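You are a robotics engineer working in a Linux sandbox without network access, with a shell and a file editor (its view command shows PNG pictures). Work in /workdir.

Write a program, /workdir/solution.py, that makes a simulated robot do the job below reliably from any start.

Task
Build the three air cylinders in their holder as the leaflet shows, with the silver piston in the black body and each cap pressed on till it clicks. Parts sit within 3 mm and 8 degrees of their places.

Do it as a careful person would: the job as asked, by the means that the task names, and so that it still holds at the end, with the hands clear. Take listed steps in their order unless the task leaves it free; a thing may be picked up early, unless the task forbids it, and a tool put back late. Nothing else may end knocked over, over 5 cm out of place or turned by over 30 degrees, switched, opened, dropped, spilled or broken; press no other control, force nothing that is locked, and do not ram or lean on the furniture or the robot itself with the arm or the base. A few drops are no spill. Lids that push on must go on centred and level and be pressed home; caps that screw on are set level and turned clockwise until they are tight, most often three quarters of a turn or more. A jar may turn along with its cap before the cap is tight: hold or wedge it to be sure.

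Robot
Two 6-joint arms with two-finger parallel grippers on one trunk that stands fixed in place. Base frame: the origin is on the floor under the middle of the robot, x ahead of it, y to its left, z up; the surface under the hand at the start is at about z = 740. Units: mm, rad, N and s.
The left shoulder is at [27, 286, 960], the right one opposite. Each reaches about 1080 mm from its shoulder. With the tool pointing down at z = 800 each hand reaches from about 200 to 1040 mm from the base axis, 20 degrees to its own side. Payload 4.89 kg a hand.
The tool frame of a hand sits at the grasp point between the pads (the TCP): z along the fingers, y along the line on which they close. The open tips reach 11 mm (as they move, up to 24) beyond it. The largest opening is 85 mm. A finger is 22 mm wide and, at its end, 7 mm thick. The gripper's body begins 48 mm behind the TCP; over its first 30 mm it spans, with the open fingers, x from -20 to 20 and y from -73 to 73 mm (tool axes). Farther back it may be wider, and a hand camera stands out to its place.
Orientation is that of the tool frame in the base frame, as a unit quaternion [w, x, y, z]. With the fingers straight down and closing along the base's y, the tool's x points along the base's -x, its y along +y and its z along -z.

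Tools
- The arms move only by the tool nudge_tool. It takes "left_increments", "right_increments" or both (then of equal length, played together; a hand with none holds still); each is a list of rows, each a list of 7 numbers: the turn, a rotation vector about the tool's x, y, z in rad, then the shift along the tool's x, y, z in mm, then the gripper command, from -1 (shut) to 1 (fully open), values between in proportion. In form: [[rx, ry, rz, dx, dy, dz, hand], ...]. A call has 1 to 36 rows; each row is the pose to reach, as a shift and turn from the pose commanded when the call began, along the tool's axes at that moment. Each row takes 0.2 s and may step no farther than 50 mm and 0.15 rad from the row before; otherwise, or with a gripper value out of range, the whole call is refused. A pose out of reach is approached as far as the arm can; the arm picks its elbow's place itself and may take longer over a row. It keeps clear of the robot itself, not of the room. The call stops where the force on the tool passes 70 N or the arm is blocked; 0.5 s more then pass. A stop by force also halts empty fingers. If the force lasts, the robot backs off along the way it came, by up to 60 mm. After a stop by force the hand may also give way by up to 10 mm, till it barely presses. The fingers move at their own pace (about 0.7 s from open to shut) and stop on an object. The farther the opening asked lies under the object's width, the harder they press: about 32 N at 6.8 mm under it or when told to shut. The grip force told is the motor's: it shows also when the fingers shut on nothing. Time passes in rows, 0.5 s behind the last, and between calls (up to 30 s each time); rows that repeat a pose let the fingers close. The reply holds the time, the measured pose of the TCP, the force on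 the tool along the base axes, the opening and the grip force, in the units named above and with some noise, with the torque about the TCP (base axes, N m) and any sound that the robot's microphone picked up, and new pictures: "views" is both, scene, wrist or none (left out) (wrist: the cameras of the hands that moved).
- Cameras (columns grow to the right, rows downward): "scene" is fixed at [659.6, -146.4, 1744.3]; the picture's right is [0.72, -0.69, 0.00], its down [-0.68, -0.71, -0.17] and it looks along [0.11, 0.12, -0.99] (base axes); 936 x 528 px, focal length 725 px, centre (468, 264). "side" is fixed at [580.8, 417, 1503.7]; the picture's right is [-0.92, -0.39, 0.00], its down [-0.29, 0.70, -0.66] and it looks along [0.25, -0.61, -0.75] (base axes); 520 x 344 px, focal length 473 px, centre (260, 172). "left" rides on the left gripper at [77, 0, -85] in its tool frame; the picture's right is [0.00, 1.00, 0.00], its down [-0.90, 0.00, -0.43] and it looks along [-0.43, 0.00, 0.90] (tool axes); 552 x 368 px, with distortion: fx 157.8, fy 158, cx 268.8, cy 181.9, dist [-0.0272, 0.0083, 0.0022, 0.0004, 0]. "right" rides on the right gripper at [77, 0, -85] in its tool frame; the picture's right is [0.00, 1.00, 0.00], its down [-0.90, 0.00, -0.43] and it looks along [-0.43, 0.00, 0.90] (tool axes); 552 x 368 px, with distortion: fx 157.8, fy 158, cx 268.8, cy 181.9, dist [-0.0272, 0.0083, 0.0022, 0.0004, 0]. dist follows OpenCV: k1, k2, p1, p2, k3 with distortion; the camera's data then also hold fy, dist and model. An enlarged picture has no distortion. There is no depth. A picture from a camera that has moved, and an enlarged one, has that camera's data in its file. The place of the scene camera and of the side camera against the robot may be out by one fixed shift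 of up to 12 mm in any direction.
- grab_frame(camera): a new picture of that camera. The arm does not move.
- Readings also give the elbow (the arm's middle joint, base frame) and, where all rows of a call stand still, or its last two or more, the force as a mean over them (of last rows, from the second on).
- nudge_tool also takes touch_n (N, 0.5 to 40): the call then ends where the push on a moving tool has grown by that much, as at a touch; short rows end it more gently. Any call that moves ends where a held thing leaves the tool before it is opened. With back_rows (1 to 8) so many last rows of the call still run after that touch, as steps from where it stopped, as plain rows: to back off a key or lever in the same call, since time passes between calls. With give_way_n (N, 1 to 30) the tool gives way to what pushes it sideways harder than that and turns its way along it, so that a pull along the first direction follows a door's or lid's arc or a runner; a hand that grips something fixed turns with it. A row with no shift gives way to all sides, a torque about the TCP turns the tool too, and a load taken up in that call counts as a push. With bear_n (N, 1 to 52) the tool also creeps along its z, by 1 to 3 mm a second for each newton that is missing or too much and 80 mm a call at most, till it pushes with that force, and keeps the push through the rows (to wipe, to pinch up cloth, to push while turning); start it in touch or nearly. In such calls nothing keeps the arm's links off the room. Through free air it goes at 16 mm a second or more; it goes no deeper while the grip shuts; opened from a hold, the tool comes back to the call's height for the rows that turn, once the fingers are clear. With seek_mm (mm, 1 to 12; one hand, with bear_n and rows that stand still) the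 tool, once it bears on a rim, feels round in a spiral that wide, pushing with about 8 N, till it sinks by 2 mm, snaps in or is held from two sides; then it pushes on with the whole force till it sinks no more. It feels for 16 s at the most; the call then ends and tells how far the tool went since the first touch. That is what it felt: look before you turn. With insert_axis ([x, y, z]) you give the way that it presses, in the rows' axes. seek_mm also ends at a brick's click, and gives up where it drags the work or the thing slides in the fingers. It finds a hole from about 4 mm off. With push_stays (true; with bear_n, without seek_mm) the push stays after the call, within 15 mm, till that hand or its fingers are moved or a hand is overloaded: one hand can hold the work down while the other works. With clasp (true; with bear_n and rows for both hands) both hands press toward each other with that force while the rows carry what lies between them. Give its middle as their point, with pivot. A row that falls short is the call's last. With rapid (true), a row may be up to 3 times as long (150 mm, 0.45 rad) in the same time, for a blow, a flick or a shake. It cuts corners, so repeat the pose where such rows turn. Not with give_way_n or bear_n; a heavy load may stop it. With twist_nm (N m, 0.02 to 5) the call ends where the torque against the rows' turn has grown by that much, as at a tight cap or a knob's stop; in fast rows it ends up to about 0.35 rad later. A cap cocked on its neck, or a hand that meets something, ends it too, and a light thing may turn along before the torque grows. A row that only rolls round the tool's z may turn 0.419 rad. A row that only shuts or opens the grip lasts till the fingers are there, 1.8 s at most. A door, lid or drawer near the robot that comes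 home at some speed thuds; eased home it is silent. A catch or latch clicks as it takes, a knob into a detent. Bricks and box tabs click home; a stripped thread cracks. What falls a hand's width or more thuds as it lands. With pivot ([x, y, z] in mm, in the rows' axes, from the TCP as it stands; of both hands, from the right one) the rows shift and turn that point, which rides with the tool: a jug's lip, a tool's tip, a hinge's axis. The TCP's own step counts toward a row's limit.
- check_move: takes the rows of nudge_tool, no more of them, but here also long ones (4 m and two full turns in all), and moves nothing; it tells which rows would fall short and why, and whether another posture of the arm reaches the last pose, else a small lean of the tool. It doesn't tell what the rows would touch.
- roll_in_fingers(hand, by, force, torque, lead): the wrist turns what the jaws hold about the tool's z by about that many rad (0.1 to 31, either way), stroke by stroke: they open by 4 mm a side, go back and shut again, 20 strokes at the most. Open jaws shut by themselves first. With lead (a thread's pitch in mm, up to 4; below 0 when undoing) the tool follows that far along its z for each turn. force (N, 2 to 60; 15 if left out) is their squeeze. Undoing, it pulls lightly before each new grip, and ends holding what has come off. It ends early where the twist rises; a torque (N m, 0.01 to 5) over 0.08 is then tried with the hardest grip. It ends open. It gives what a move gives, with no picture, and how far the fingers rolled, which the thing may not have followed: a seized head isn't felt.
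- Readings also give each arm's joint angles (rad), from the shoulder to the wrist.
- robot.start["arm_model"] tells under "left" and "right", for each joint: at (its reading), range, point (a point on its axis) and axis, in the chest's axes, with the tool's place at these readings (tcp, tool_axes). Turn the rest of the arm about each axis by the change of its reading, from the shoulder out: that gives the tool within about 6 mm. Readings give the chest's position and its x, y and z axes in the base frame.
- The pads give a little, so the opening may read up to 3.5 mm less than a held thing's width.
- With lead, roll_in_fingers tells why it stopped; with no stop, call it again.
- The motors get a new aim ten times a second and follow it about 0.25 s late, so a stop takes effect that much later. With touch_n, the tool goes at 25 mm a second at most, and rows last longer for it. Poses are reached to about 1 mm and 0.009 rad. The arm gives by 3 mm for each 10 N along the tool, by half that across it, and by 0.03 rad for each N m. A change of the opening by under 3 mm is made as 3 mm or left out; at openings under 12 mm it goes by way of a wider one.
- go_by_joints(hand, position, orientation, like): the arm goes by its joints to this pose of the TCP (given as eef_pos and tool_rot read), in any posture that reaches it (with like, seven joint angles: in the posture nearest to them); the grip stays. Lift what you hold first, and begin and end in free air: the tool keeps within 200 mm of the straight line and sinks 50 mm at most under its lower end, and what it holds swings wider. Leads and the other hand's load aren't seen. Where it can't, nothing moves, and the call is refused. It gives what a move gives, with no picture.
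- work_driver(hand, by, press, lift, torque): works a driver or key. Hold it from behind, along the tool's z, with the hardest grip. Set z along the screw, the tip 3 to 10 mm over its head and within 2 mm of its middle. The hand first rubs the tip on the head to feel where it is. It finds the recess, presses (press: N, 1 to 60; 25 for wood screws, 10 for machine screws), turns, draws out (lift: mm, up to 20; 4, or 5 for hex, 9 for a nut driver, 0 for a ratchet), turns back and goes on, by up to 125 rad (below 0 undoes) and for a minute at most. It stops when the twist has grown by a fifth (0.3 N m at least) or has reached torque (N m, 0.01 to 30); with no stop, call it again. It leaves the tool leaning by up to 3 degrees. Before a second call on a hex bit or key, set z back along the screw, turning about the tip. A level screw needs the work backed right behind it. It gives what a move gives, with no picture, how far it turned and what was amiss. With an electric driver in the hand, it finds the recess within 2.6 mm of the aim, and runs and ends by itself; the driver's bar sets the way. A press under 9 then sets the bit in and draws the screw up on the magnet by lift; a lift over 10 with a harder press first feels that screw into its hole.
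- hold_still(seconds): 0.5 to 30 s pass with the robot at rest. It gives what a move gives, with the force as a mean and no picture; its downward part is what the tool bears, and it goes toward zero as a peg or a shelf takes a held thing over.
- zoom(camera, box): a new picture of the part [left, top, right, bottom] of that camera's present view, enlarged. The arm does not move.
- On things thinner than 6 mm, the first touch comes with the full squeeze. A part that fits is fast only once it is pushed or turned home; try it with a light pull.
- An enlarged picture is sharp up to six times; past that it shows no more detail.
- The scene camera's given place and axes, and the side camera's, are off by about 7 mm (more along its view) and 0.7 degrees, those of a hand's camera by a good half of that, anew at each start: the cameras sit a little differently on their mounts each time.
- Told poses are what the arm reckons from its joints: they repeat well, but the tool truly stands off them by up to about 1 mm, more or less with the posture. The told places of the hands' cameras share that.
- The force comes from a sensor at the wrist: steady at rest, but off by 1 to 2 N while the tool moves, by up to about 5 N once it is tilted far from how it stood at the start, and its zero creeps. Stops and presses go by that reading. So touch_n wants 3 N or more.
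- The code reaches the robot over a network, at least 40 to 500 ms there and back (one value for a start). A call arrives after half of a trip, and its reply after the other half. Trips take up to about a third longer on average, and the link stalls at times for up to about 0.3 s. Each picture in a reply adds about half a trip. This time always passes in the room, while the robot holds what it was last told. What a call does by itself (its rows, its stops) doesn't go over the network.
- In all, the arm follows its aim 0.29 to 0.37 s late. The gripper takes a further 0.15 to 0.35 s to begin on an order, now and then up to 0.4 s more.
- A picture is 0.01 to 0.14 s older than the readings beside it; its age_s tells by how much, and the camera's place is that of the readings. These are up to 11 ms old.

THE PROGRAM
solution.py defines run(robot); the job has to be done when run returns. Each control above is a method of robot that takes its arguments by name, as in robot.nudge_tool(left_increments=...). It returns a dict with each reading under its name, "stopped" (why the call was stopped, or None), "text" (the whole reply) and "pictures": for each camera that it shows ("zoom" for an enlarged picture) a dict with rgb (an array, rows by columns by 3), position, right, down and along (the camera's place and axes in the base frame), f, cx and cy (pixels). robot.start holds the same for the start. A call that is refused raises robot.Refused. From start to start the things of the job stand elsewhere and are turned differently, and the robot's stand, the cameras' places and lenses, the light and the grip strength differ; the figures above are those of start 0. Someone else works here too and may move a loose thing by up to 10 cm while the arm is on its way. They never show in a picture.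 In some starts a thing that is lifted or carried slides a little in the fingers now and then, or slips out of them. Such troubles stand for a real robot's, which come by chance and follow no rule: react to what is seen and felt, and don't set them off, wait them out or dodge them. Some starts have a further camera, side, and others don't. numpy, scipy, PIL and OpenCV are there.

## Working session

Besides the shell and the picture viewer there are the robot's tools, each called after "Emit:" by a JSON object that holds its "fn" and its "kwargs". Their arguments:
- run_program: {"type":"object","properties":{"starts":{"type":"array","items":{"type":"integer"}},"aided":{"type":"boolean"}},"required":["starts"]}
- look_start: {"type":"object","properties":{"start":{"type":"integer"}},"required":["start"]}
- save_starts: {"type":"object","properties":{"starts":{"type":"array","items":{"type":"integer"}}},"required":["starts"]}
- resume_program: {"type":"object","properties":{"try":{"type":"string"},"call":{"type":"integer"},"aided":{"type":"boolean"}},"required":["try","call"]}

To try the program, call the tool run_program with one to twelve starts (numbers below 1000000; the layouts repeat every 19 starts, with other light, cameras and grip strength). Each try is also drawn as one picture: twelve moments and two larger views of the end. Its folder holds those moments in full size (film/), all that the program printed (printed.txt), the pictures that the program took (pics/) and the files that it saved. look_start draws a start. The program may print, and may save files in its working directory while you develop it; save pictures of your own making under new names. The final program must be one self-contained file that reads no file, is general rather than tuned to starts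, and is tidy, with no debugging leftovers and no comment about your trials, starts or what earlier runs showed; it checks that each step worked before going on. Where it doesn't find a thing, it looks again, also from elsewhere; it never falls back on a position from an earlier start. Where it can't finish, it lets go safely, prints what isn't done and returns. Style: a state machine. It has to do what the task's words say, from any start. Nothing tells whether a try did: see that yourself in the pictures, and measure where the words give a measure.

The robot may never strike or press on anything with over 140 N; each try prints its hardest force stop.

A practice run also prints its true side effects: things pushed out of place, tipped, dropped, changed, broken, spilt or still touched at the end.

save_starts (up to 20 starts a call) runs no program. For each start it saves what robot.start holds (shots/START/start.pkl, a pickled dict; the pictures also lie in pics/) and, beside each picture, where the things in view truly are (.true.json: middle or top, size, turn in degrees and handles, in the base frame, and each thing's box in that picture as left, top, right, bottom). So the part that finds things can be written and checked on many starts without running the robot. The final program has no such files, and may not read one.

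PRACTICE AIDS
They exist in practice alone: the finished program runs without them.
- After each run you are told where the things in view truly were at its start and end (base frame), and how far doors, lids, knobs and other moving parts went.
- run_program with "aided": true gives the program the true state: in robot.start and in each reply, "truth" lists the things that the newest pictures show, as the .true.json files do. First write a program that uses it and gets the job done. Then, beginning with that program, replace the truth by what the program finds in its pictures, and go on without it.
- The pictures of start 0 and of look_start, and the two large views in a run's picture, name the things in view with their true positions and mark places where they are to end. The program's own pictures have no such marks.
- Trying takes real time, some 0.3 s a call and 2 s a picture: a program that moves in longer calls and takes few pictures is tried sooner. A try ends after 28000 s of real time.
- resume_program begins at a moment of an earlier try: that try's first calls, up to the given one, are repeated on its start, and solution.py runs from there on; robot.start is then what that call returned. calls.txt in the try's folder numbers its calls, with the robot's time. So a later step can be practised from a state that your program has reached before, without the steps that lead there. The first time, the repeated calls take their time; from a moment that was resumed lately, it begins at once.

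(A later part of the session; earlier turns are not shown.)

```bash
            holder, contrast = find_holder(view, WORK_AREA.mean(0), np.ptp(WORK_AREA, axis=0) / 2 - 70, 2,
                                           spread(0.5, 0.035))
            if contrast > 0.5:
                self.holder = self.scene_holder = holder
                self.leaflet = find_leaflet(view, holder)
                return State.CALIBRATE
        print("The holder was not found.")
        return State.FINISH

    def move_holder(self, holder):
        """Takes a better reading of the holder; the leaflet, first seen with it, moves along."""
        self.leaflet = replace(self.leaflet, x=self.leaflet.x + holder.x - self.holder.x,
                               y=self.leaflet.y + holder.y - self.holder.y)
        self.holder = holder

    def calibrate(self):
        def look(twist, height, aside, half_height):
            centre = at_height(self.holder.centre, Holder.RIM_Z)
            yaw = arm.bearing(centre) + twist
            return self.look_from(Pose(centre + turn(UP * yaw) @ [45, aside, height], yaw), centre, half_height)

        for arm in self.arms:
            self.use(arm)
            arm.opening = Arm.FULL_GAP
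            views = [look(-0.1, 150, 0, 105)]
            yaws = self.holder.yaw + spread(0.06, 0.02)
            self.move_holder(find_holder(views[0], self.holder.centre[:2], (45, 45), 1, yaws)[0])
            views += [look(twist, 78, aside, 85) for twist, aside in ((-1.1, 0), (-0.3, 55), (0.2, -55), (1.1, 0))]
            arm.correction, holder = refine_camera(views, self.holder)
            if np.median([scored(ring, [view]).score for ring in holder.rings() for view in views]) < 0.5:
                raise Setback("the hand camera's pictures of the rings do not agree")
            self.move_holder(holder)
            arm.table = Table(np.median([table_hue(view, holder) for view in views], 0), holder, self.leaflet)
        self.scene_shift = self.holder.centre - self.scene_holder.centre
        return State.SURVEY

    def scene_view(self, picture):
        view = View(picture)
        view.correct(np.r_[self.scene_shift @ view.told_axes, 0, 0, 0])
        return view

    def doubt_map(self, lost_at=None):
        """Allows a new survey and a new search, which begins where a part was lost."""
        middle = at_height(WORK_AREA.mean(0) if lost_at is None else lost_at, TABLE_Z)
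        self.lookouts = sorted([middle, *LOOKOUTS], key=lambda point: np.linalg.norm(point - middle))
        self.surveyed, self.refuted = False, []

    def survey(self):
        """Maps the upright parts and the bare table from overlapping enlargements of the scene picture."""
        self.park()
        overview = self.scene_view(self.robot.grab_frame(camera="scene")["pictures"]["scene"])
        table = Table(table_hue(overview, self.holder), self.holder, self.leaflet)
        spots = grid(np.arange(*WORK_AREA[:, 0], 15), np.arange(*WORK_AREA[:, 1], 15), [TABLE_Z])[:, :, 0]
        bare = overview.shows(spots, [self.leaflet]) & has_hue(overview.colours(spots), table.hue)
        self.bare_spots = spots[ndimage.binary_erosion(bare, np.ones((5, 5)))]
        pixels, size = overview.project(spots[bare]), np.array(overview.rgb.shape[1::-1])
        tile, overlap = size // 3, 55 * overview.pixels_per_mm(self.holder.centre)
        counts = np.ceil((size - overlap) / (tile - overlap)).astype(int)
        found = []
        for corner in grid(*(np.linspace(0, end, n) for end, n in zip(size - tile, counts))).reshape(-1, 2):
            inside = (pixels > corner + overlap / 2) & (pixels < corner + tile - overlap / 2)
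            if inside.all(1).sum() >= 12:
                reply = self.robot.zoom(camera="scene", box=[int(v) for v in (*corner, *(corner + tile))])
                found += table.standing_parts(self.scene_view(reply["pictures"]["zoom"]))
        self.loose, self.surveyed = best_readings(found), True
        return State.CHOOSE

    def update_map(self, views):
        """Replaces the upright parts in the middle of these hand views by what the views show."""
        found = [part for view in views for part in self.arm.table.standing_parts(view)]
        fallen = [part for part in self.loose if not part.stands]
        unseen = [part for part in self.loose if part.stands
                  and not any(view.shows(part.centre + circle(12) * 30).mean() > 0.8 for view in views)
                  and not any(new.overlaps(part) for new in found)]
        self.loose = best_readings(fallen + unseen + found)

    def part_at(self, spot, views):
        """The best reading of a loose part of the needed kind near the spot."""
        seated = self.seated()
        part = self.arm.table.part_at(self.kind, spot, views, [*self.holder.rings(), *seated], 1.15)
        if any(old.kind is part.kind and np.linalg.norm(old.centre - part.centre) < 10 for old in seated):
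            part.score = 0.0
        return part

    def search(self):
        """Looks at the next patch of the table with a hand camera, also for parts that have fallen over."""
        view = self.view_from_above(self.lookouts.pop(0), 95)
        self.update_map([view])
        spots = [spot for spot in busy_spots(view, max(12.0, self.kind.radius))
                 if not any(part.score > 0.75 and part.distance(spot) < 2 for part in self.loose)]
        found = [self.part_at(spot, [view]) for spot in spots]
        self.loose = best_readings(self.loose + [part for part in found if part.score > 0.45])
        return State.CHOOSE

    # Picking

    def candidates(self):
        return [part for part in self.loose if part.kind is self.kind and part.score > 0.45
                and not any(old.overlaps(part) for old in self.refuted)]

    def upright_grasps(self, part):
        """Grasps with which the same arm can also bring the part over its seat."""
        over_seat = Part(part.kind, at_height(self.holder.ring(self.seat).foot, TRAVEL_Z))
        for arm, lean in itertools.product(self.arms, np.arange(0, 0.62, 0.05)):
            if arm.reaches(Grasp(arm, over_seat, arm.bearing(over_seat.foot), lean).pose):
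                for twist in spread(1.56, 0.13):
                    yield Grasp(arm, part, arm.bearing(part.foot) + twist, lean, 60 * lean + 2 * abs(twist))

    def turning_grasps(self, part):
        """Grasps across a fallen part. Those from which it can be stood up at once come cheaper."""
        heading = math.atan2(part.axis[1], part.axis[0])
        yaws = heading + (spread(3, 0.3) if math.sin(part.tilt) < 0.12 else np.array([0, math.pi]))
        for arm, yaw, lean, depth in itertools.product(self.arms, yaws, np.arange(-1, 0.65, 0.1), (8, 5, 2)):
            twist = wrapped(yaw - arm.bearing(part.foot))
            if abs(twist) > Arm.MAX_TWIST:
                continue
            grasp = Grasp(arm, part, arm.bearing(part.foot) + twist, lean, 2 * abs(twist) + 8 - depth, depth)
            held = in_tool_frame(part, grasp.pose)
            ends = [(penalty, setting_pose(held, np.zeros(3), 0.0, tilt)) for penalty, tilt in part.kind.rests]
            costs = [penalty + 8 * (lean ** 2 + end.lean ** 2) for penalty, end in ends
                     if LEAN_RANGE[0] < end.lean < LEAN_RANGE[1]
                     and hand_points(end, part.kind.grip_width)[:, 2].min() > -0.5]
            if costs:
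                yield replace(grasp, cost=grasp.cost + min(costs))

    def plan_grasp(self, part):
        """The arm, lean and turn that leave the most room for the fingers."""
        grasps = self.upright_grasps(part) if part.stands else self.turning_grasps(part)
        grasp, cost = cheapest([(grasp.cost + 2 * (grasp.arm is not self.arm), grasp) for grasp in grasps],
                               lambda grasp: self.crowding(grasp.arm, grasp.pose,
                                                           part.kind.grip_width + FINGER_PLAY, part))
        return grasp and replace(grasp, cost=cost)

    def choose(self):
        """Makes sure that all parts of the needed kind are accounted for, then takes the handiest."""
        if not self.steps:
            return State.FINISH
        parts = self.candidates()
        if len(parts) < sum(kind is self.kind for _, kind in self.steps):
            if not self.surveyed:
                return State.SURVEY
            if self.lookouts:
                return State.SEARCH
        grasps = [grasp for grasp in map(self.plan_grasp, parts) if grasp is not None]
        if not grasps:
            self.setbacks += 2
            raise Setback(f"no {self.kind.name} is within sight and reach")
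        self.grasp = min(grasps, key=lambda grasp: (grasp.part.stands,
                                                    grasp.cost + 60 * max(0.0, 0.7 - grasp.part.score)))
        return State.LOCATE

    def locate(self):
        """Looks at the chosen part and its neighbours from either side."""
        arm, expected = self.grasp.arm, self.grasp.part
        self.use(arm)
        arm.opening = self.kind.grip_width + FINGER_PLAY
        yaw, lean = arm.bearing(expected.foot), np.interp(expected.foot[0], [880, 1050], [0, 0.5])
        poses = [Pose(expected.centre + turn(UP * yaw) @ [10, aside, 85], yaw, lean) for aside in (50, -50)]
        poses.sort(key=lambda pose: np.linalg.norm(pose.position - arm.position))
        self.views = [self.look_from(pose, expected.centre, 60) for pose in poses]
        self.update_map(self.views)
        near = [part for part in self.candidates() if expected.distance(part.centre) < 15]
        part = self.part_at(max(near, key=lambda part: part.score, default=expected).centre, self.views)
        rivals = [other for other in self.loose if other.overlaps(part) and other.kind is not part.kind]
        if part.score < max([0.5] + [other.score - 0.1 for other in rivals]):
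            self.refuted.append(expected)
            return State.CHOOSE
        self.loose = [other for other in self.loose if not other.overlaps(part)] + [part]
        self.grasp = self.plan_grasp(part)
        if self.grasp is None:
            raise Setback(f"the {self.kind.name} is out of reach")
        return State.PICK if self.grasp.arm is arm else State.LOCATE

    def pick(self):
        """Takes a last look from just above the part, then closes the fingers on it."""
        arm, kind, planned = self.arm, self.kind, self.grasp.part
        fingertips = hand_points(self.grasp.pose, arm.opening)[:, 2].min()
        self.travel(self.grasp.pose.shifted(UP * (planned.highest + 10 - fingertips)))
        view = arm.look(planned.centre, 30)
        others = [*self.holder.rings(), *self.seated()]
        part = refine(search_level(planned, [view], 2, 0.5, others), [*self.views, view], shift_freedoms(3, 0.5),
                      others)
        if scored(part, [view], others).score < 0.55 * planned.score:
            raise Setback(f"the {kind.name} is no longer where it was")
        pose = replace(self.grasp, part=part).pose
        if arm.move(pose.raised_to(arm.aim.position[2]), pose, step=5, touch_n=4):
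            if arm.position[2] > pose.position[2] + 2:
                raise Setback(f"the fingers met something on their way to the {kind.name}")
        arm.set_fingers(kind.grip_width - SQUEEZE)
        held = in_tool_frame(part, arm)
        self.held = Part(kind, held.centre * [1, 0, 1] - unit(held.axis * [1, 0, 1]) * kind.height / 2,
                         held.axis * [1, 0, 1])
        self.loose.remove(planned)
        self.misses, arm.heard_click = 0, False
        self.check_grip()
        return State.ALIGN if planned.stands else State.SET_DOWN

    def is_holding(self):
        return self.held is not None and -3.8 < self.arm.gap - self.held.kind.grip_width < 2.5

    def check_grip(self):
        if not self.is_holding():
            raise Setback(f"the {self.kind.name} is not in the fingers")

    def let_go(self):
        self.arm.set_fingers(self.held.kind.grip_width + FINGER_PLAY)
        self.held = None
        self.arm.move(self.lifted(self.arm.aim).shifted(UP * 12), step=15)

    # Standing a part on the table

    def free_spots(self):
        """Clear places on the table in front of the holder, each with a cost."""
        spots = self.holder.centre + grid(np.arange(-170, -70, 30), spread(270, 30), [0]).reshape(-1, 3)
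        spots[:, 2] = TABLE_Z
        room = np.min([thing.distance(spots + 5 * UP) for thing in self.loose] + [self.holder.outside(spots)], 0)
        bare = [np.any(np.linalg.norm(self.bare_spots - spot, axis=1) < 15) for spot in spots]
        costs = np.maximum(0, 70 - room) + 20 * np.logical_not(bare) + 0.01 * abs(spots[:, 1] - self.arm.position[1])
        return sorted(zip(costs, spots), key=lambda pair: pair[0])[:20]

    def plan_setting(self):
        """Where to stand the held part; failing that, where to lay it so that it can be stood up next."""
        arm, held, gap = self.arm, self.held, self.held.kind.grip_width + FINGER_PLAY

        def crowding(pose):
            part = in_base_frame(held, pose)
            cost = self.crowding(arm, pose, gap, None)
            if part.tilt > 0.1 and cost < math.inf:
                twist = wrapped(math.atan2(part.axis[1], part.axis[0]) - arm.bearing(part.foot))
                raising = Grasp(arm, part, arm.bearing(part.foot) + twist, -0.9, depth=8).pose
                cost += self.crowding(arm, raising, gap, None) if abs(twist) < 2 else math.inf
            return cost

        options = [(cost + penalty + 2 * abs(twist), setting_pose(held, spot, arm.bearing(spot) + twist, tilt))
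                   for penalty, tilt in held.kind.rests if LEAN_RANGE[0] < righting_lean(held, tilt) < LEAN_RANGE[1]
                   for cost, spot in self.free_spots() for twist in spread(2.4, 0.4)]
        return cheapest(options, crowding)[0]

    def put_down(self):
        pose = self.plan_setting()
        if pose is None:
            self.held = replace(self.held, axis=-UP)
            raise Setback(f"there is no way to put the {self.held.kind.name} down")
        self.travel(pose.shifted(UP * 12))
        self.arm.move(pose.shifted(UP * -6), step=1.5, touch_n=4)
        self.check_grip()
        self.loose.append(replace(in_base_frame(self.held, pose), score=0.7))
        self.let_go()

    def set_down(self):
        """Stands up a part that had fallen over. It counts as a setback, so that it cannot go on for ever."""
        self.put_down()
        self.setbacks += 1
        return State.SKIP if self.setbacks > MAX_SETBACKS else State.CHOOSE

    # Placing

    def measure_seat(self, view, others):
        """The ring and the parts in it, which stand anywhere within their play."""
        ring = self.arm.table.holder.ring(self.seat)
        parts = self.stack(self.seat, ring)
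        found = refine(search_level(ring, [view], 2, 0.5, [*others, *parts]), [view], shift_freedoms(2, 0.5),
                       [*others, *parts])
        parts = self.stack(self.seat, found)
        for index, part in enumerate(parts[:2]):
            part = self.measure_seated(part, view, [*others, found, *parts[:index], *parts[index + 1:]])
            if part.score > 0.6:
                parts[index] = part.moved(UP * (parts[index].foot[2] - part.foot[2]))
        return found, parts

    @staticmethod
    def measure_seated(part, view, others):
        starts = part, search_level(part, [view], 2.5, 0.5, others)
        fits = [refine(start, [view], shift_freedoms(0.6, 0.1), others) for start in starts]
        return fits[fits[1].score > fits[0].score + 0.08]

    def align(self):
        """Carries the part over its seat and measures both in one picture."""
        arm, ring = self.arm, self.arm.table.holder.ring(self.seat)
        pose = setting_pose(self.held, at_height(ring.foot, TRAVEL_Z), arm.bearing(ring.foot))
        if not arm.reaches(pose):
            raise Setback(f"the {self.kind.name} has turned too far in the fingers")
        self.goal = at_height(ring.foot, 0.0)
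        self.travel(pose)
        self.check_grip()
        view = arm.look(at_height(ring.foot, TRAVEL_Z - 12), 38)
        part = fit_held(in_base_frame(self.held, arm), view, arm.axes[:, 1])
        ring, parts = self.measure_seat(view, [part])
        if min(part.score, ring.score) < 0.35:
            raise Setback(f"the {self.kind.name} or its seat cannot be made out")
        self.held = in_tool_frame(part, arm)
        mate = [ring, *parts[:2]][-1]
        self.goal = at_height(mate.foot, ring.foot[2] - Holder.FLOOR_Z)
        return State.INSERT

    def is_in(self):
        self.check_grip()
        return in_base_frame(self.held, self.arm).foot[2] - self.goal[2] < self.kind.release_z + 3

    def insert(self):
        """Lowers the part till it bears. After a miss it is measured again, and then felt in."""
        arm, kind = self.arm, self.kind

        def pose_at(z):
            return setting_pose(self.held, self.goal + UP * z, arm.aim.yaw)

        for _ in range(3):
            arm.move(pose_at(kind.entry_z + 8), step=15, touch_n=5)
            if abs(in_base_frame(self.held, arm).foot - self.goal)[:2].max() < 0.6:
                break
        self.check_grip()
        if not arm.move(pose_at(kind.entry_z - 4), step=1.2, touch_n=6):
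            arm.move(pose_at(kind.release_z - 2), step=2, touch_n=6)
        if not self.is_in() and self.misses:
            arm.press_down(8, seek_mm=3)
        if not self.is_in():
            self.misses += 1
            if self.misses >= 3:
                raise Setback(f"the {kind.name} does not go in")
            return State.ALIGN
        if kind is CAP:
            return State.PRESS
        self.let_go()
        return State.VERIFY

    def press(self):
        """Presses the cap home in the grip, or else with the fingertips on either side of the rod."""
        arm = self.arm
        if self.held is not None:
            if not arm.heard_click:
                arm.press_down(28)
            self.let_go()
        for force in (35, 48):
            if not arm.heard_click:
                top = Pose(self.goal + UP * (CAP.home_z + CAP.height + tip_reach(16)), arm.bearing(self.goal))
                arm.opening = 16
                self.travel(top.shifted(UP * 12))
                arm.move(top.shifted(UP * -2), step=2, touch_n=5)
                arm.press_down(force)
                arm.opening = CAP.grip_width + FINGER_PLAY
                arm.move(self.lifted(arm.aim).shifted(UP * 12), step=15)
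        return State.VERIFY

    def sits_home(self, least_score):
        """Looks for the part in its seat, from where the hand is and then from either side."""
        arm, kind = self.arm, self.kind
        for twist in (None, 0.7, -0.7):
            if twist is not None:
                self.travel(self.drawn_back(Pose(self.goal + UP * 842, arm.bearing(self.goal) + twist)))
            view = arm.look(self.goal + UP * 775, 35)
            new = Part(kind, self.goal + UP * kind.home_z)
            ring, parts = self.measure_seat(view, [new])
            new = self.measure_seated(new.moved(UP * (ring.foot[2] - Holder.FLOOR_Z - self.goal[2])), view,
                                      [ring, *parts])
            if new.score > least_score and np.linalg.norm((new.foot - ring.foot)[:2]) < 3:
                self.seen_stack = [part.moved(-ring.foot) for part in (*parts, new)]
                return True
        return False

    def verify(self):
        """Checks that the part is home, and notes where the parts stand within their play."""
        if not self.sits_home(0.6):
            raise Setback(f"the {self.kind.name} is not seen in its place")
        self.stacks[self.seat] = self.seen_stack
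        return State.SKIP if self.kind is CAP and not self.arm.heard_click else self.next_step()

    # When things go wrong

    def empty_hand(self):
        """Puts a held part on the table and draws the hand up."""
        if self.is_holding():
            self.put_down()
        elif self.held is not None:
            self.let_go()
        self.arm.move(self.lifted(self.arm.aim), step=20)

    def recover(self):
        """Frees the hand, sees whether the part came to its seat after all, and has the table mapped anew."""
        lost_at = self.arm.position
        self.empty_hand()
        if self.scene_shift is None:
            return State.FIND_HOLDER
        if self.setbacks > MAX_SETBACKS:
            return State.SKIP
        self.doubt_map(lost_at)
        if self.goal is not None and np.linalg.norm((lost_at - self.goal)[:2]) < 30 and self.sits_home(0.7):
            return State.PRESS if self.kind is CAP else State.VERIFY
        return State.SURVEY

    def skip(self):
        """Gives up the rest of this cylinder and goes on with the others."""
        abandoned = [step for step in self.steps if step[0] == self.seat]
        self.undone += abandoned
        self.steps = [step for step in self.steps if step not in abandoned[1:]]
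        return self.next_step()

    def finish(self):
        self.empty_hand()
        self.park()
        return State.DONE


def run(robot):
    Job(robot).run()
E
python3 - <<'E'
p='/workdir/src/a_vision.py'; s=open(p).read()
s=s.replace('''    turning_grip: float = 0.0   # where the fingers take it when it has fallen over
''','''    turning_grip: float = 0.0   # where the fingers take it when it has fallen over
    lying_tilt: float = math.pi / 2

    @property
    def rests(self):
        """The tilts at which it can be put down, each with a cost."""
        return (0.0, 0.0), (40.0, self.lying_tilt), (40.0, -self.lying_tilt)
''')
s=s.replace("home_z=754, turning_grip=30)","home_z=754, turning_grip=30,\n                lying_tilt=math.pi / 2 + (head - 5) / 35)")
s=s.replace('''    def resting_at(self''','''    @property
    def highest(self):
        return self.centre[2] + (self.kind.height / 2 * abs(self.axis[2]) + self.kind.radius * math.sin(self.tilt))

    @property
    def stands(self):
        return self.tilt < 0.1 and self.foot[2] < TABLE_Z + 4

    def overlaps(self, other):
        return max(self.distance(other.centre) - other.kind.radius, other.distance(self.centre) - self.kind.radius) < -3

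    def resting_at(self''')
s=s.replace("if all(other.distance(part.centre) > part.kind.radius - 3 for other in kept):","if not any(part.overlaps(other) for other in kept):")
open(p,'w').write(s)

p='/workdir/dev/wrap.py'; s=open(p).read()
a=s.index('def _trace'); b=s.index('for _s in State')
s=s[:a]+'''def _short(p): return '%s%s:%.2f' % (p.kind.name[0] + p.kind.name.split()[-1][:2], '' if p.stands else '/%.0f' % np.degrees(p.tilt), p.score)
def _trace(name):
    f = getattr(Job, name)
    def g(s):
        n = len(s.robot.log); step = '%s%d' % (s.kind.name, s.seat) if s.steps else ''
        held = s.held; out = None; s.robot.job = s
        try:
            out = f(s)
        finally:
            info = ''
            if name == 'calibrate': info = [(a.correction[:3].round(1).tolist(), a.table and a.table.holder.centre[:2].round(1).tolist()) for a in s.arms]
            if name in ('survey', 'search'): info = ' '.join(_short(p) for p in s.loose if p.score > .4)
            if name == 'locate' and s.grasp: info = '%s lean %.2f yaw %.2f cost %.0f %s %s -> %s | %s' % (s.arm.side, s.grasp.lean, s.grasp.yaw, s.grasp.cost, s.grasp.part.centre.round(), _short(s.grasp.part), out and out.name, ' '.join('%.0f:%.2f' % (np.degrees(p.tilt), p.score) for p in getattr(s.arm.table, 'fits', [])))
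            if name == 'pick': info = 'gap %.1f' % s.arm.gap
            if name == 'set_down': info = '%s %s yaw %.2f lean %.2f' % (s.loose[-1].centre.round(), _short(s.loose[-1]), s.arm.aim.yaw, s.arm.aim.lean)
            if name == 'align' and s.held is not None: info = 'slid %s tilt %.1f score %.2f goal %s' % (s.held.centre - held.centre, np.degrees(np.cross(held.axis, s.held.axis)[1]), s.held.score, s.goal - at_height(s.arm.table.holder.ring(s.seat).foot, 0))
            if name in ('insert', 'press'): info = getattr(s, '_last', '')
            if name == 'verify' and step: info = [(p.foot[:2].round(1).tolist(), round(p.score, 2)) for p in s.stacks[int(step[-1])]]
            if name not in ('choose',): print('%5.0f #%d %s %s' % (s.robot.t, n, step, name), info)
        return out
    setattr(Job, name, g)
_is_in = Job.is_in
def _spy_in(s):
    s._last = 'off %s' % (in_base_frame(s.held, s.arm).foot - s.goal); return _is_in(s)
Job.is_in = _spy_in
'''+s[b:]
open(p,'w').write(s)
p='/workdir/dev/mock.py'; s=open(p).read()
s=s.replace("def lowest(s,p): return S.lowest_point(p) if hasattr(S,'lowest_point') else p.foot[2]","def lowest(s,p): return p.foot[2] if p.tilt<.02 else p.lowest")
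s=s.replace("if i is not None and p.axis[2]>.99: return p.foot[2]<p.kind.release_z","if i is not None and p.axis[2]>.99: return p.foot[2]<p.kind.release_z")
open(p,'w').write(s)
E
sh dev/build.sh dev/wrap.py; time python3 dev/mock.py 0 "[('drop',4,'side')]" 2>&1 | cut -c1-190 | head -70
```

```text
    5 #1 red body0 find_holder 
   38 #4 red body0 calibrate [([0.4, -0.4, 2.0], [840.0, -150.0]), ([3.9, 2.8, -2.0], [840.0, -150.0])]
   42 #25 red body0 survey cca:0.94 cca:0.88 bbo:0.85 sbo:0.85 cca:0.84 rbo:0.84 ssp:1.13 ssp:1.03 bpi:0.86 bpi:0.85 spi:0.80 ssp:0.59
   48 #40 red body0 locate left lean 0.10 yaw -0.38 cost 6 [851. 107. 752.] rbo:0.87 -> PICK | 180:0.98 0:0.87 150:0.43 161:0.54 0:0.87 0:0.87 0:0.87
   53 #44 red body0 pick gap 39.6
   56 #48 red body0 align slid [ 0.09 -0.01 -0.15] tilt 0.0 score 0.83 goal [ 0.04 -0.04  0.07]
   64 #50 red body0 insert off [ -0.26  -0.11 750.  ]
   64 #55 red body0 verify [([-0.1, -0.2], 0.84)]
   75 #56 black body1 locate right lean 0.10 yaw 0.52 cost 6 [862.  34. 752.] bbo:0.84 -> PICK | 180:0.98 0:0.84 156:0.54 151:0.46 155:0.53 0:0.84 0:0.84
   80 #61 black body1 pick gap 39.6
   83 #65 black body1 align slid [ 0.03  0.02 -0.04] tilt 0.0 score 0.86 goal [0.14 0.05 0.  ]
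   91 #67 black body1 insert off [  0.13   0.4  751.9 ]
   91 #72 black body1 verify [([0.2, 0.4], 0.83)]
   95 #73 silver body2 locate right lean 0.00 yaw 0.30 cost 0 [ 913. -159.  752.] sbo:0.87 -> PICK | 180:0.99 0:0.87 0:0.88 158:0.53 0:0.87 0:0.87 0:0.87
   99 #77 silver body2 pick gap 39.6
  102 #81 silver body2 align slid [ 0.06  0.02 -0.06] tilt 0.0 score 0.86 goal [0.04 0.02 0.06]
  110 #83 silver body2 insert off [ -0.13  -0.01 749.92]
  110 #88 silver body2 verify [([0.0, 0.0], 0.74)]
  114 #89 black piston0 locate right lean 0.00 yaw 0.42 cost 0 [ 670. -145.  760.] bpi:0.92 -> PICK | 0:0.92 14:0.68 14:0.70 21:0.63 0:0.92 0:0.92 0:0.92
  119 #93 black piston0 pick gap 9.6
   MOCK: fell black piston [722.15 -67.26 751.21] [-0.49  0.86 -0.15]
      #97 ['stopped: the thing left the tool']
  121 #97 black piston0 align slid [0. 0. 0.] tilt 0.0 score 0.00 goal [0. 0. 0.]
Setback in align: the thing left the tool
  124 #98 black piston0 recover 
  127 #101 black piston0 survey cca:0.94 cca:0.89 cca:0.84 ssp:1.13 ssp:1.03 bpi:0.87 spi:0.80 ssp:0.63
  131 #116 black piston0 search cca:0.95 cca:0.94 cca:0.89 bpi:0.87 spi:0.90 bpi/99:0.82 ssp:0.87 ssp:0.63 spi:0.49
  135 #118 black piston0 locate right lean -0.90 yaw 2.09 cost 15 [712. -50. 748.] bpi/99:0.89 -> PICK | 99:0.89 99:0.89 68:0.53 115:0.56 61:0.48 44:0.36 0:0.05
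  142 #122 black piston0 pick gap 9.6
  153 #126 black piston0 set_down [670.  -0. 760.] bpi:0.70 yaw 0.60 lean 0.83
  158 #131 black piston0 locate right lean 0.00 yaw 0.60 cost 0 [670.   0. 760.] bpi:0.92 -> PICK | 0:0.93 14:0.70 15:0.66 3:0.75 14:0.66 0:0.93 0:0.92
  163 #135 black piston0 pick gap 9.6
  166 #139 black piston0 align slid [ 0.01  0.01 -0.02] tilt -0.0 score 0.97 goal [-0.06 -0.18 -0.2 ]
  175 #141 black piston0 insert off [ -0.09   0.13 754.11]
  175 #146 black piston0 verify [([-0.1, -0.2], 0.83), ([-0.2, -0.1], 0.87)]
  179 #147 silver piston1 locate right lean 0.00 yaw 0.38 cost 0 [ 647. -187.  760.] spi:0.93 -> PICK | 0:0.93 18:0.58 16:0.58 4:0.68 6:0.65 18:0.55 0:0.93
  184 #151 silver piston1 pick gap 9.6
  187 #155 silver piston1 align slid [ 0.07  0.01 -0.01] tilt 0.0 score 0.97 goal [ 0.3   0.45 -0.13]
  196 #157 silver piston1 insert off [ -0.4   -0.47 754.12]
  196 #162 silver piston1 verify [([0.2, 0.4], 0.81), ([0.1, 0.0], 0.85)]
  206 #163 black piston2 locate left lean 0.45 yaw -0.33 cost 27 [968. 110. 760.] bpi:0.95 -> PICK | 0:0.95 16:0.58 16:0.58 0:0.95 16:0.58 16:0.58 0:0.95
  211 #168 black piston2 pick gap 9.6
  216 #172 black piston2 align slid [-0.02 -0.01  0.05] tilt 0.0 score 0.98 goal [ 0.05 -0.02 -0.03]
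  224 #174 black piston2 insert off [ -0.4   -0.44 755.91]
  224 #179 black piston2 verify [([0.1, -0.1], 0.8), ([-0.4, -0.4], 0.92)]
  229 #180 spring0 survey cca:0.95 cca:0.89 cca:0.84 ssp:1.13 ssp:1.03 ssp:0.59
  234 #195 spring0 locate right lean 0.00 yaw 0.50 cost 0 [671. -85. 748.] ssp:0.51 -> PICK | 0:0.44 180:0.45 0:0.49 2:0.49 3:0.51 1:0.49 0:0.41
  239 #199 spring0 pick gap 14.1
  242 #203 spring0 align slid [0.12 0.02 0.05] tilt 0.0 score 1.13 goal [-0.13 -0.03 -0.13]
  251 #205 spring0 insert off [  0.36   0.27 770.43]
  251 #210 spring0 verify [([-0.1, -0.2], 0.83), ([-0.2, -0.1], 0.77), ([-0.1, 0.1], 1.08)]
  255 #211 spring1 locate right lean 0.00 yaw 0.39 cost 0 [ 728. -143.  748.] ssp:0.53 -> PICK | 179:0.41 0:0.44 1:0.36 1:0.53 1:0.40 2:0.36 0:0.44
  260 #215 spring1 pick gap 14.1
  263 #219 spring1 align slid [ 0.01 -0.01  0.04] tilt 0.0 score 1.13 goal [ 0.12  0.04 -0.13]
  272 #221 spring1 insert off [ -0.35  -0.13 770.43]
  272 #226 spring1 verify [([0.2, 0.4], 0.82), ([0.1, 0.0], 0.79), ([-0.1, -0.0], 1.05)]
  277 #227 spring2 locate right lean 0.00 yaw -0.03 cost 0 [ 871. -443.  748.] ssp:0.59 -> CHOOSE | 180:0.28 0:0.36 4:0.33 1:0.32 1:0.40 2:0.31 0:0.28
  281 #231 spring2 survey cca:0.95 cca:0.89 cca:0.84 ssp:0.59
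  285 #246 spring2 search cca:0.96 cca:0.95 cca:0.89 ssp/154:0.86 ssp/98:0.69 ssp:0.59
  289 #248 spring2 locate right lean -0.90 yaw 2.76 cost 113 [ 822. -143.  748.] ssp/98:0.69 -> CHOOSE | 67:0.00 120:0.00 120:0.00 32:0.19 158:0.22 68:0.29 0:0.00
  292 #252 spring2 locate right lean -1.00 yaw -1.17 cost 114 [ 847. -238.  760.] ssp/154:0.86 -> CHOOSE | 12:0.19 149:0.24 26:0.12 9:0.18 13:0.18 170:0.00 0:0.00
  295 #256 spring2 search cca:0.95 cca:0.89 cca:0.87 ssp/65:1.13 ssp/22:1.07 ssp/161:0.88 ssp/154:0.86 ssp/98:0.69 ssp:0.59 ssp/34:0.46
  298 #258 spring2 locate right lean 0.60 yaw -0.27 cost 108 [ 850. -152.  762.] ssp/65:1.13 -> CHOOSE | 68:0.46 109:0.31 38:0.69 91:0.51 163:0.00 103:0.60 0:0.00
  302 #262 spring2 locate right lean 0.40 yaw 1.87 cost 124 [845. -75. 760.] ssp/22:1.07 -> CHOOSE | 14:0.50 21:0.65 157:0.48 29:0.00 69:0.25 8:0.50 0:0.00
  306 #266 spring2 locate right lean 0.10 yaw -1.27 cost 112 [ 838. -224.  763.] ssp/34:0.46 -> CHOOSE | 7:0.16 178:0.26 10:0.15 3:0.20 50:0.10 13:0.21 0:0.00
Setback in choose: no spring is within sight and reach
  307 #270 spring2 recover 
  311 #271 spring2 survey cca:0.94 cca:0.89 cca:0.84 ssp:0.59
  317 #286 spring2 locate right lean 0.00 yaw -0.03 cost 0 [ 871. -443.  748.] ssp:0.59 -> CHOOSE | 180:0.24 0:0.32 5:0.29 1:0.32 1:0.36 2:0.31 0:0.28
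  319 #290 spring2 search cca:0.94 cca:0.89 cca:0.84 ssp/111:0.94 ssp/74:0.53
real	5m39.837s
user	5m35.315s
sys	0m5.160s
```

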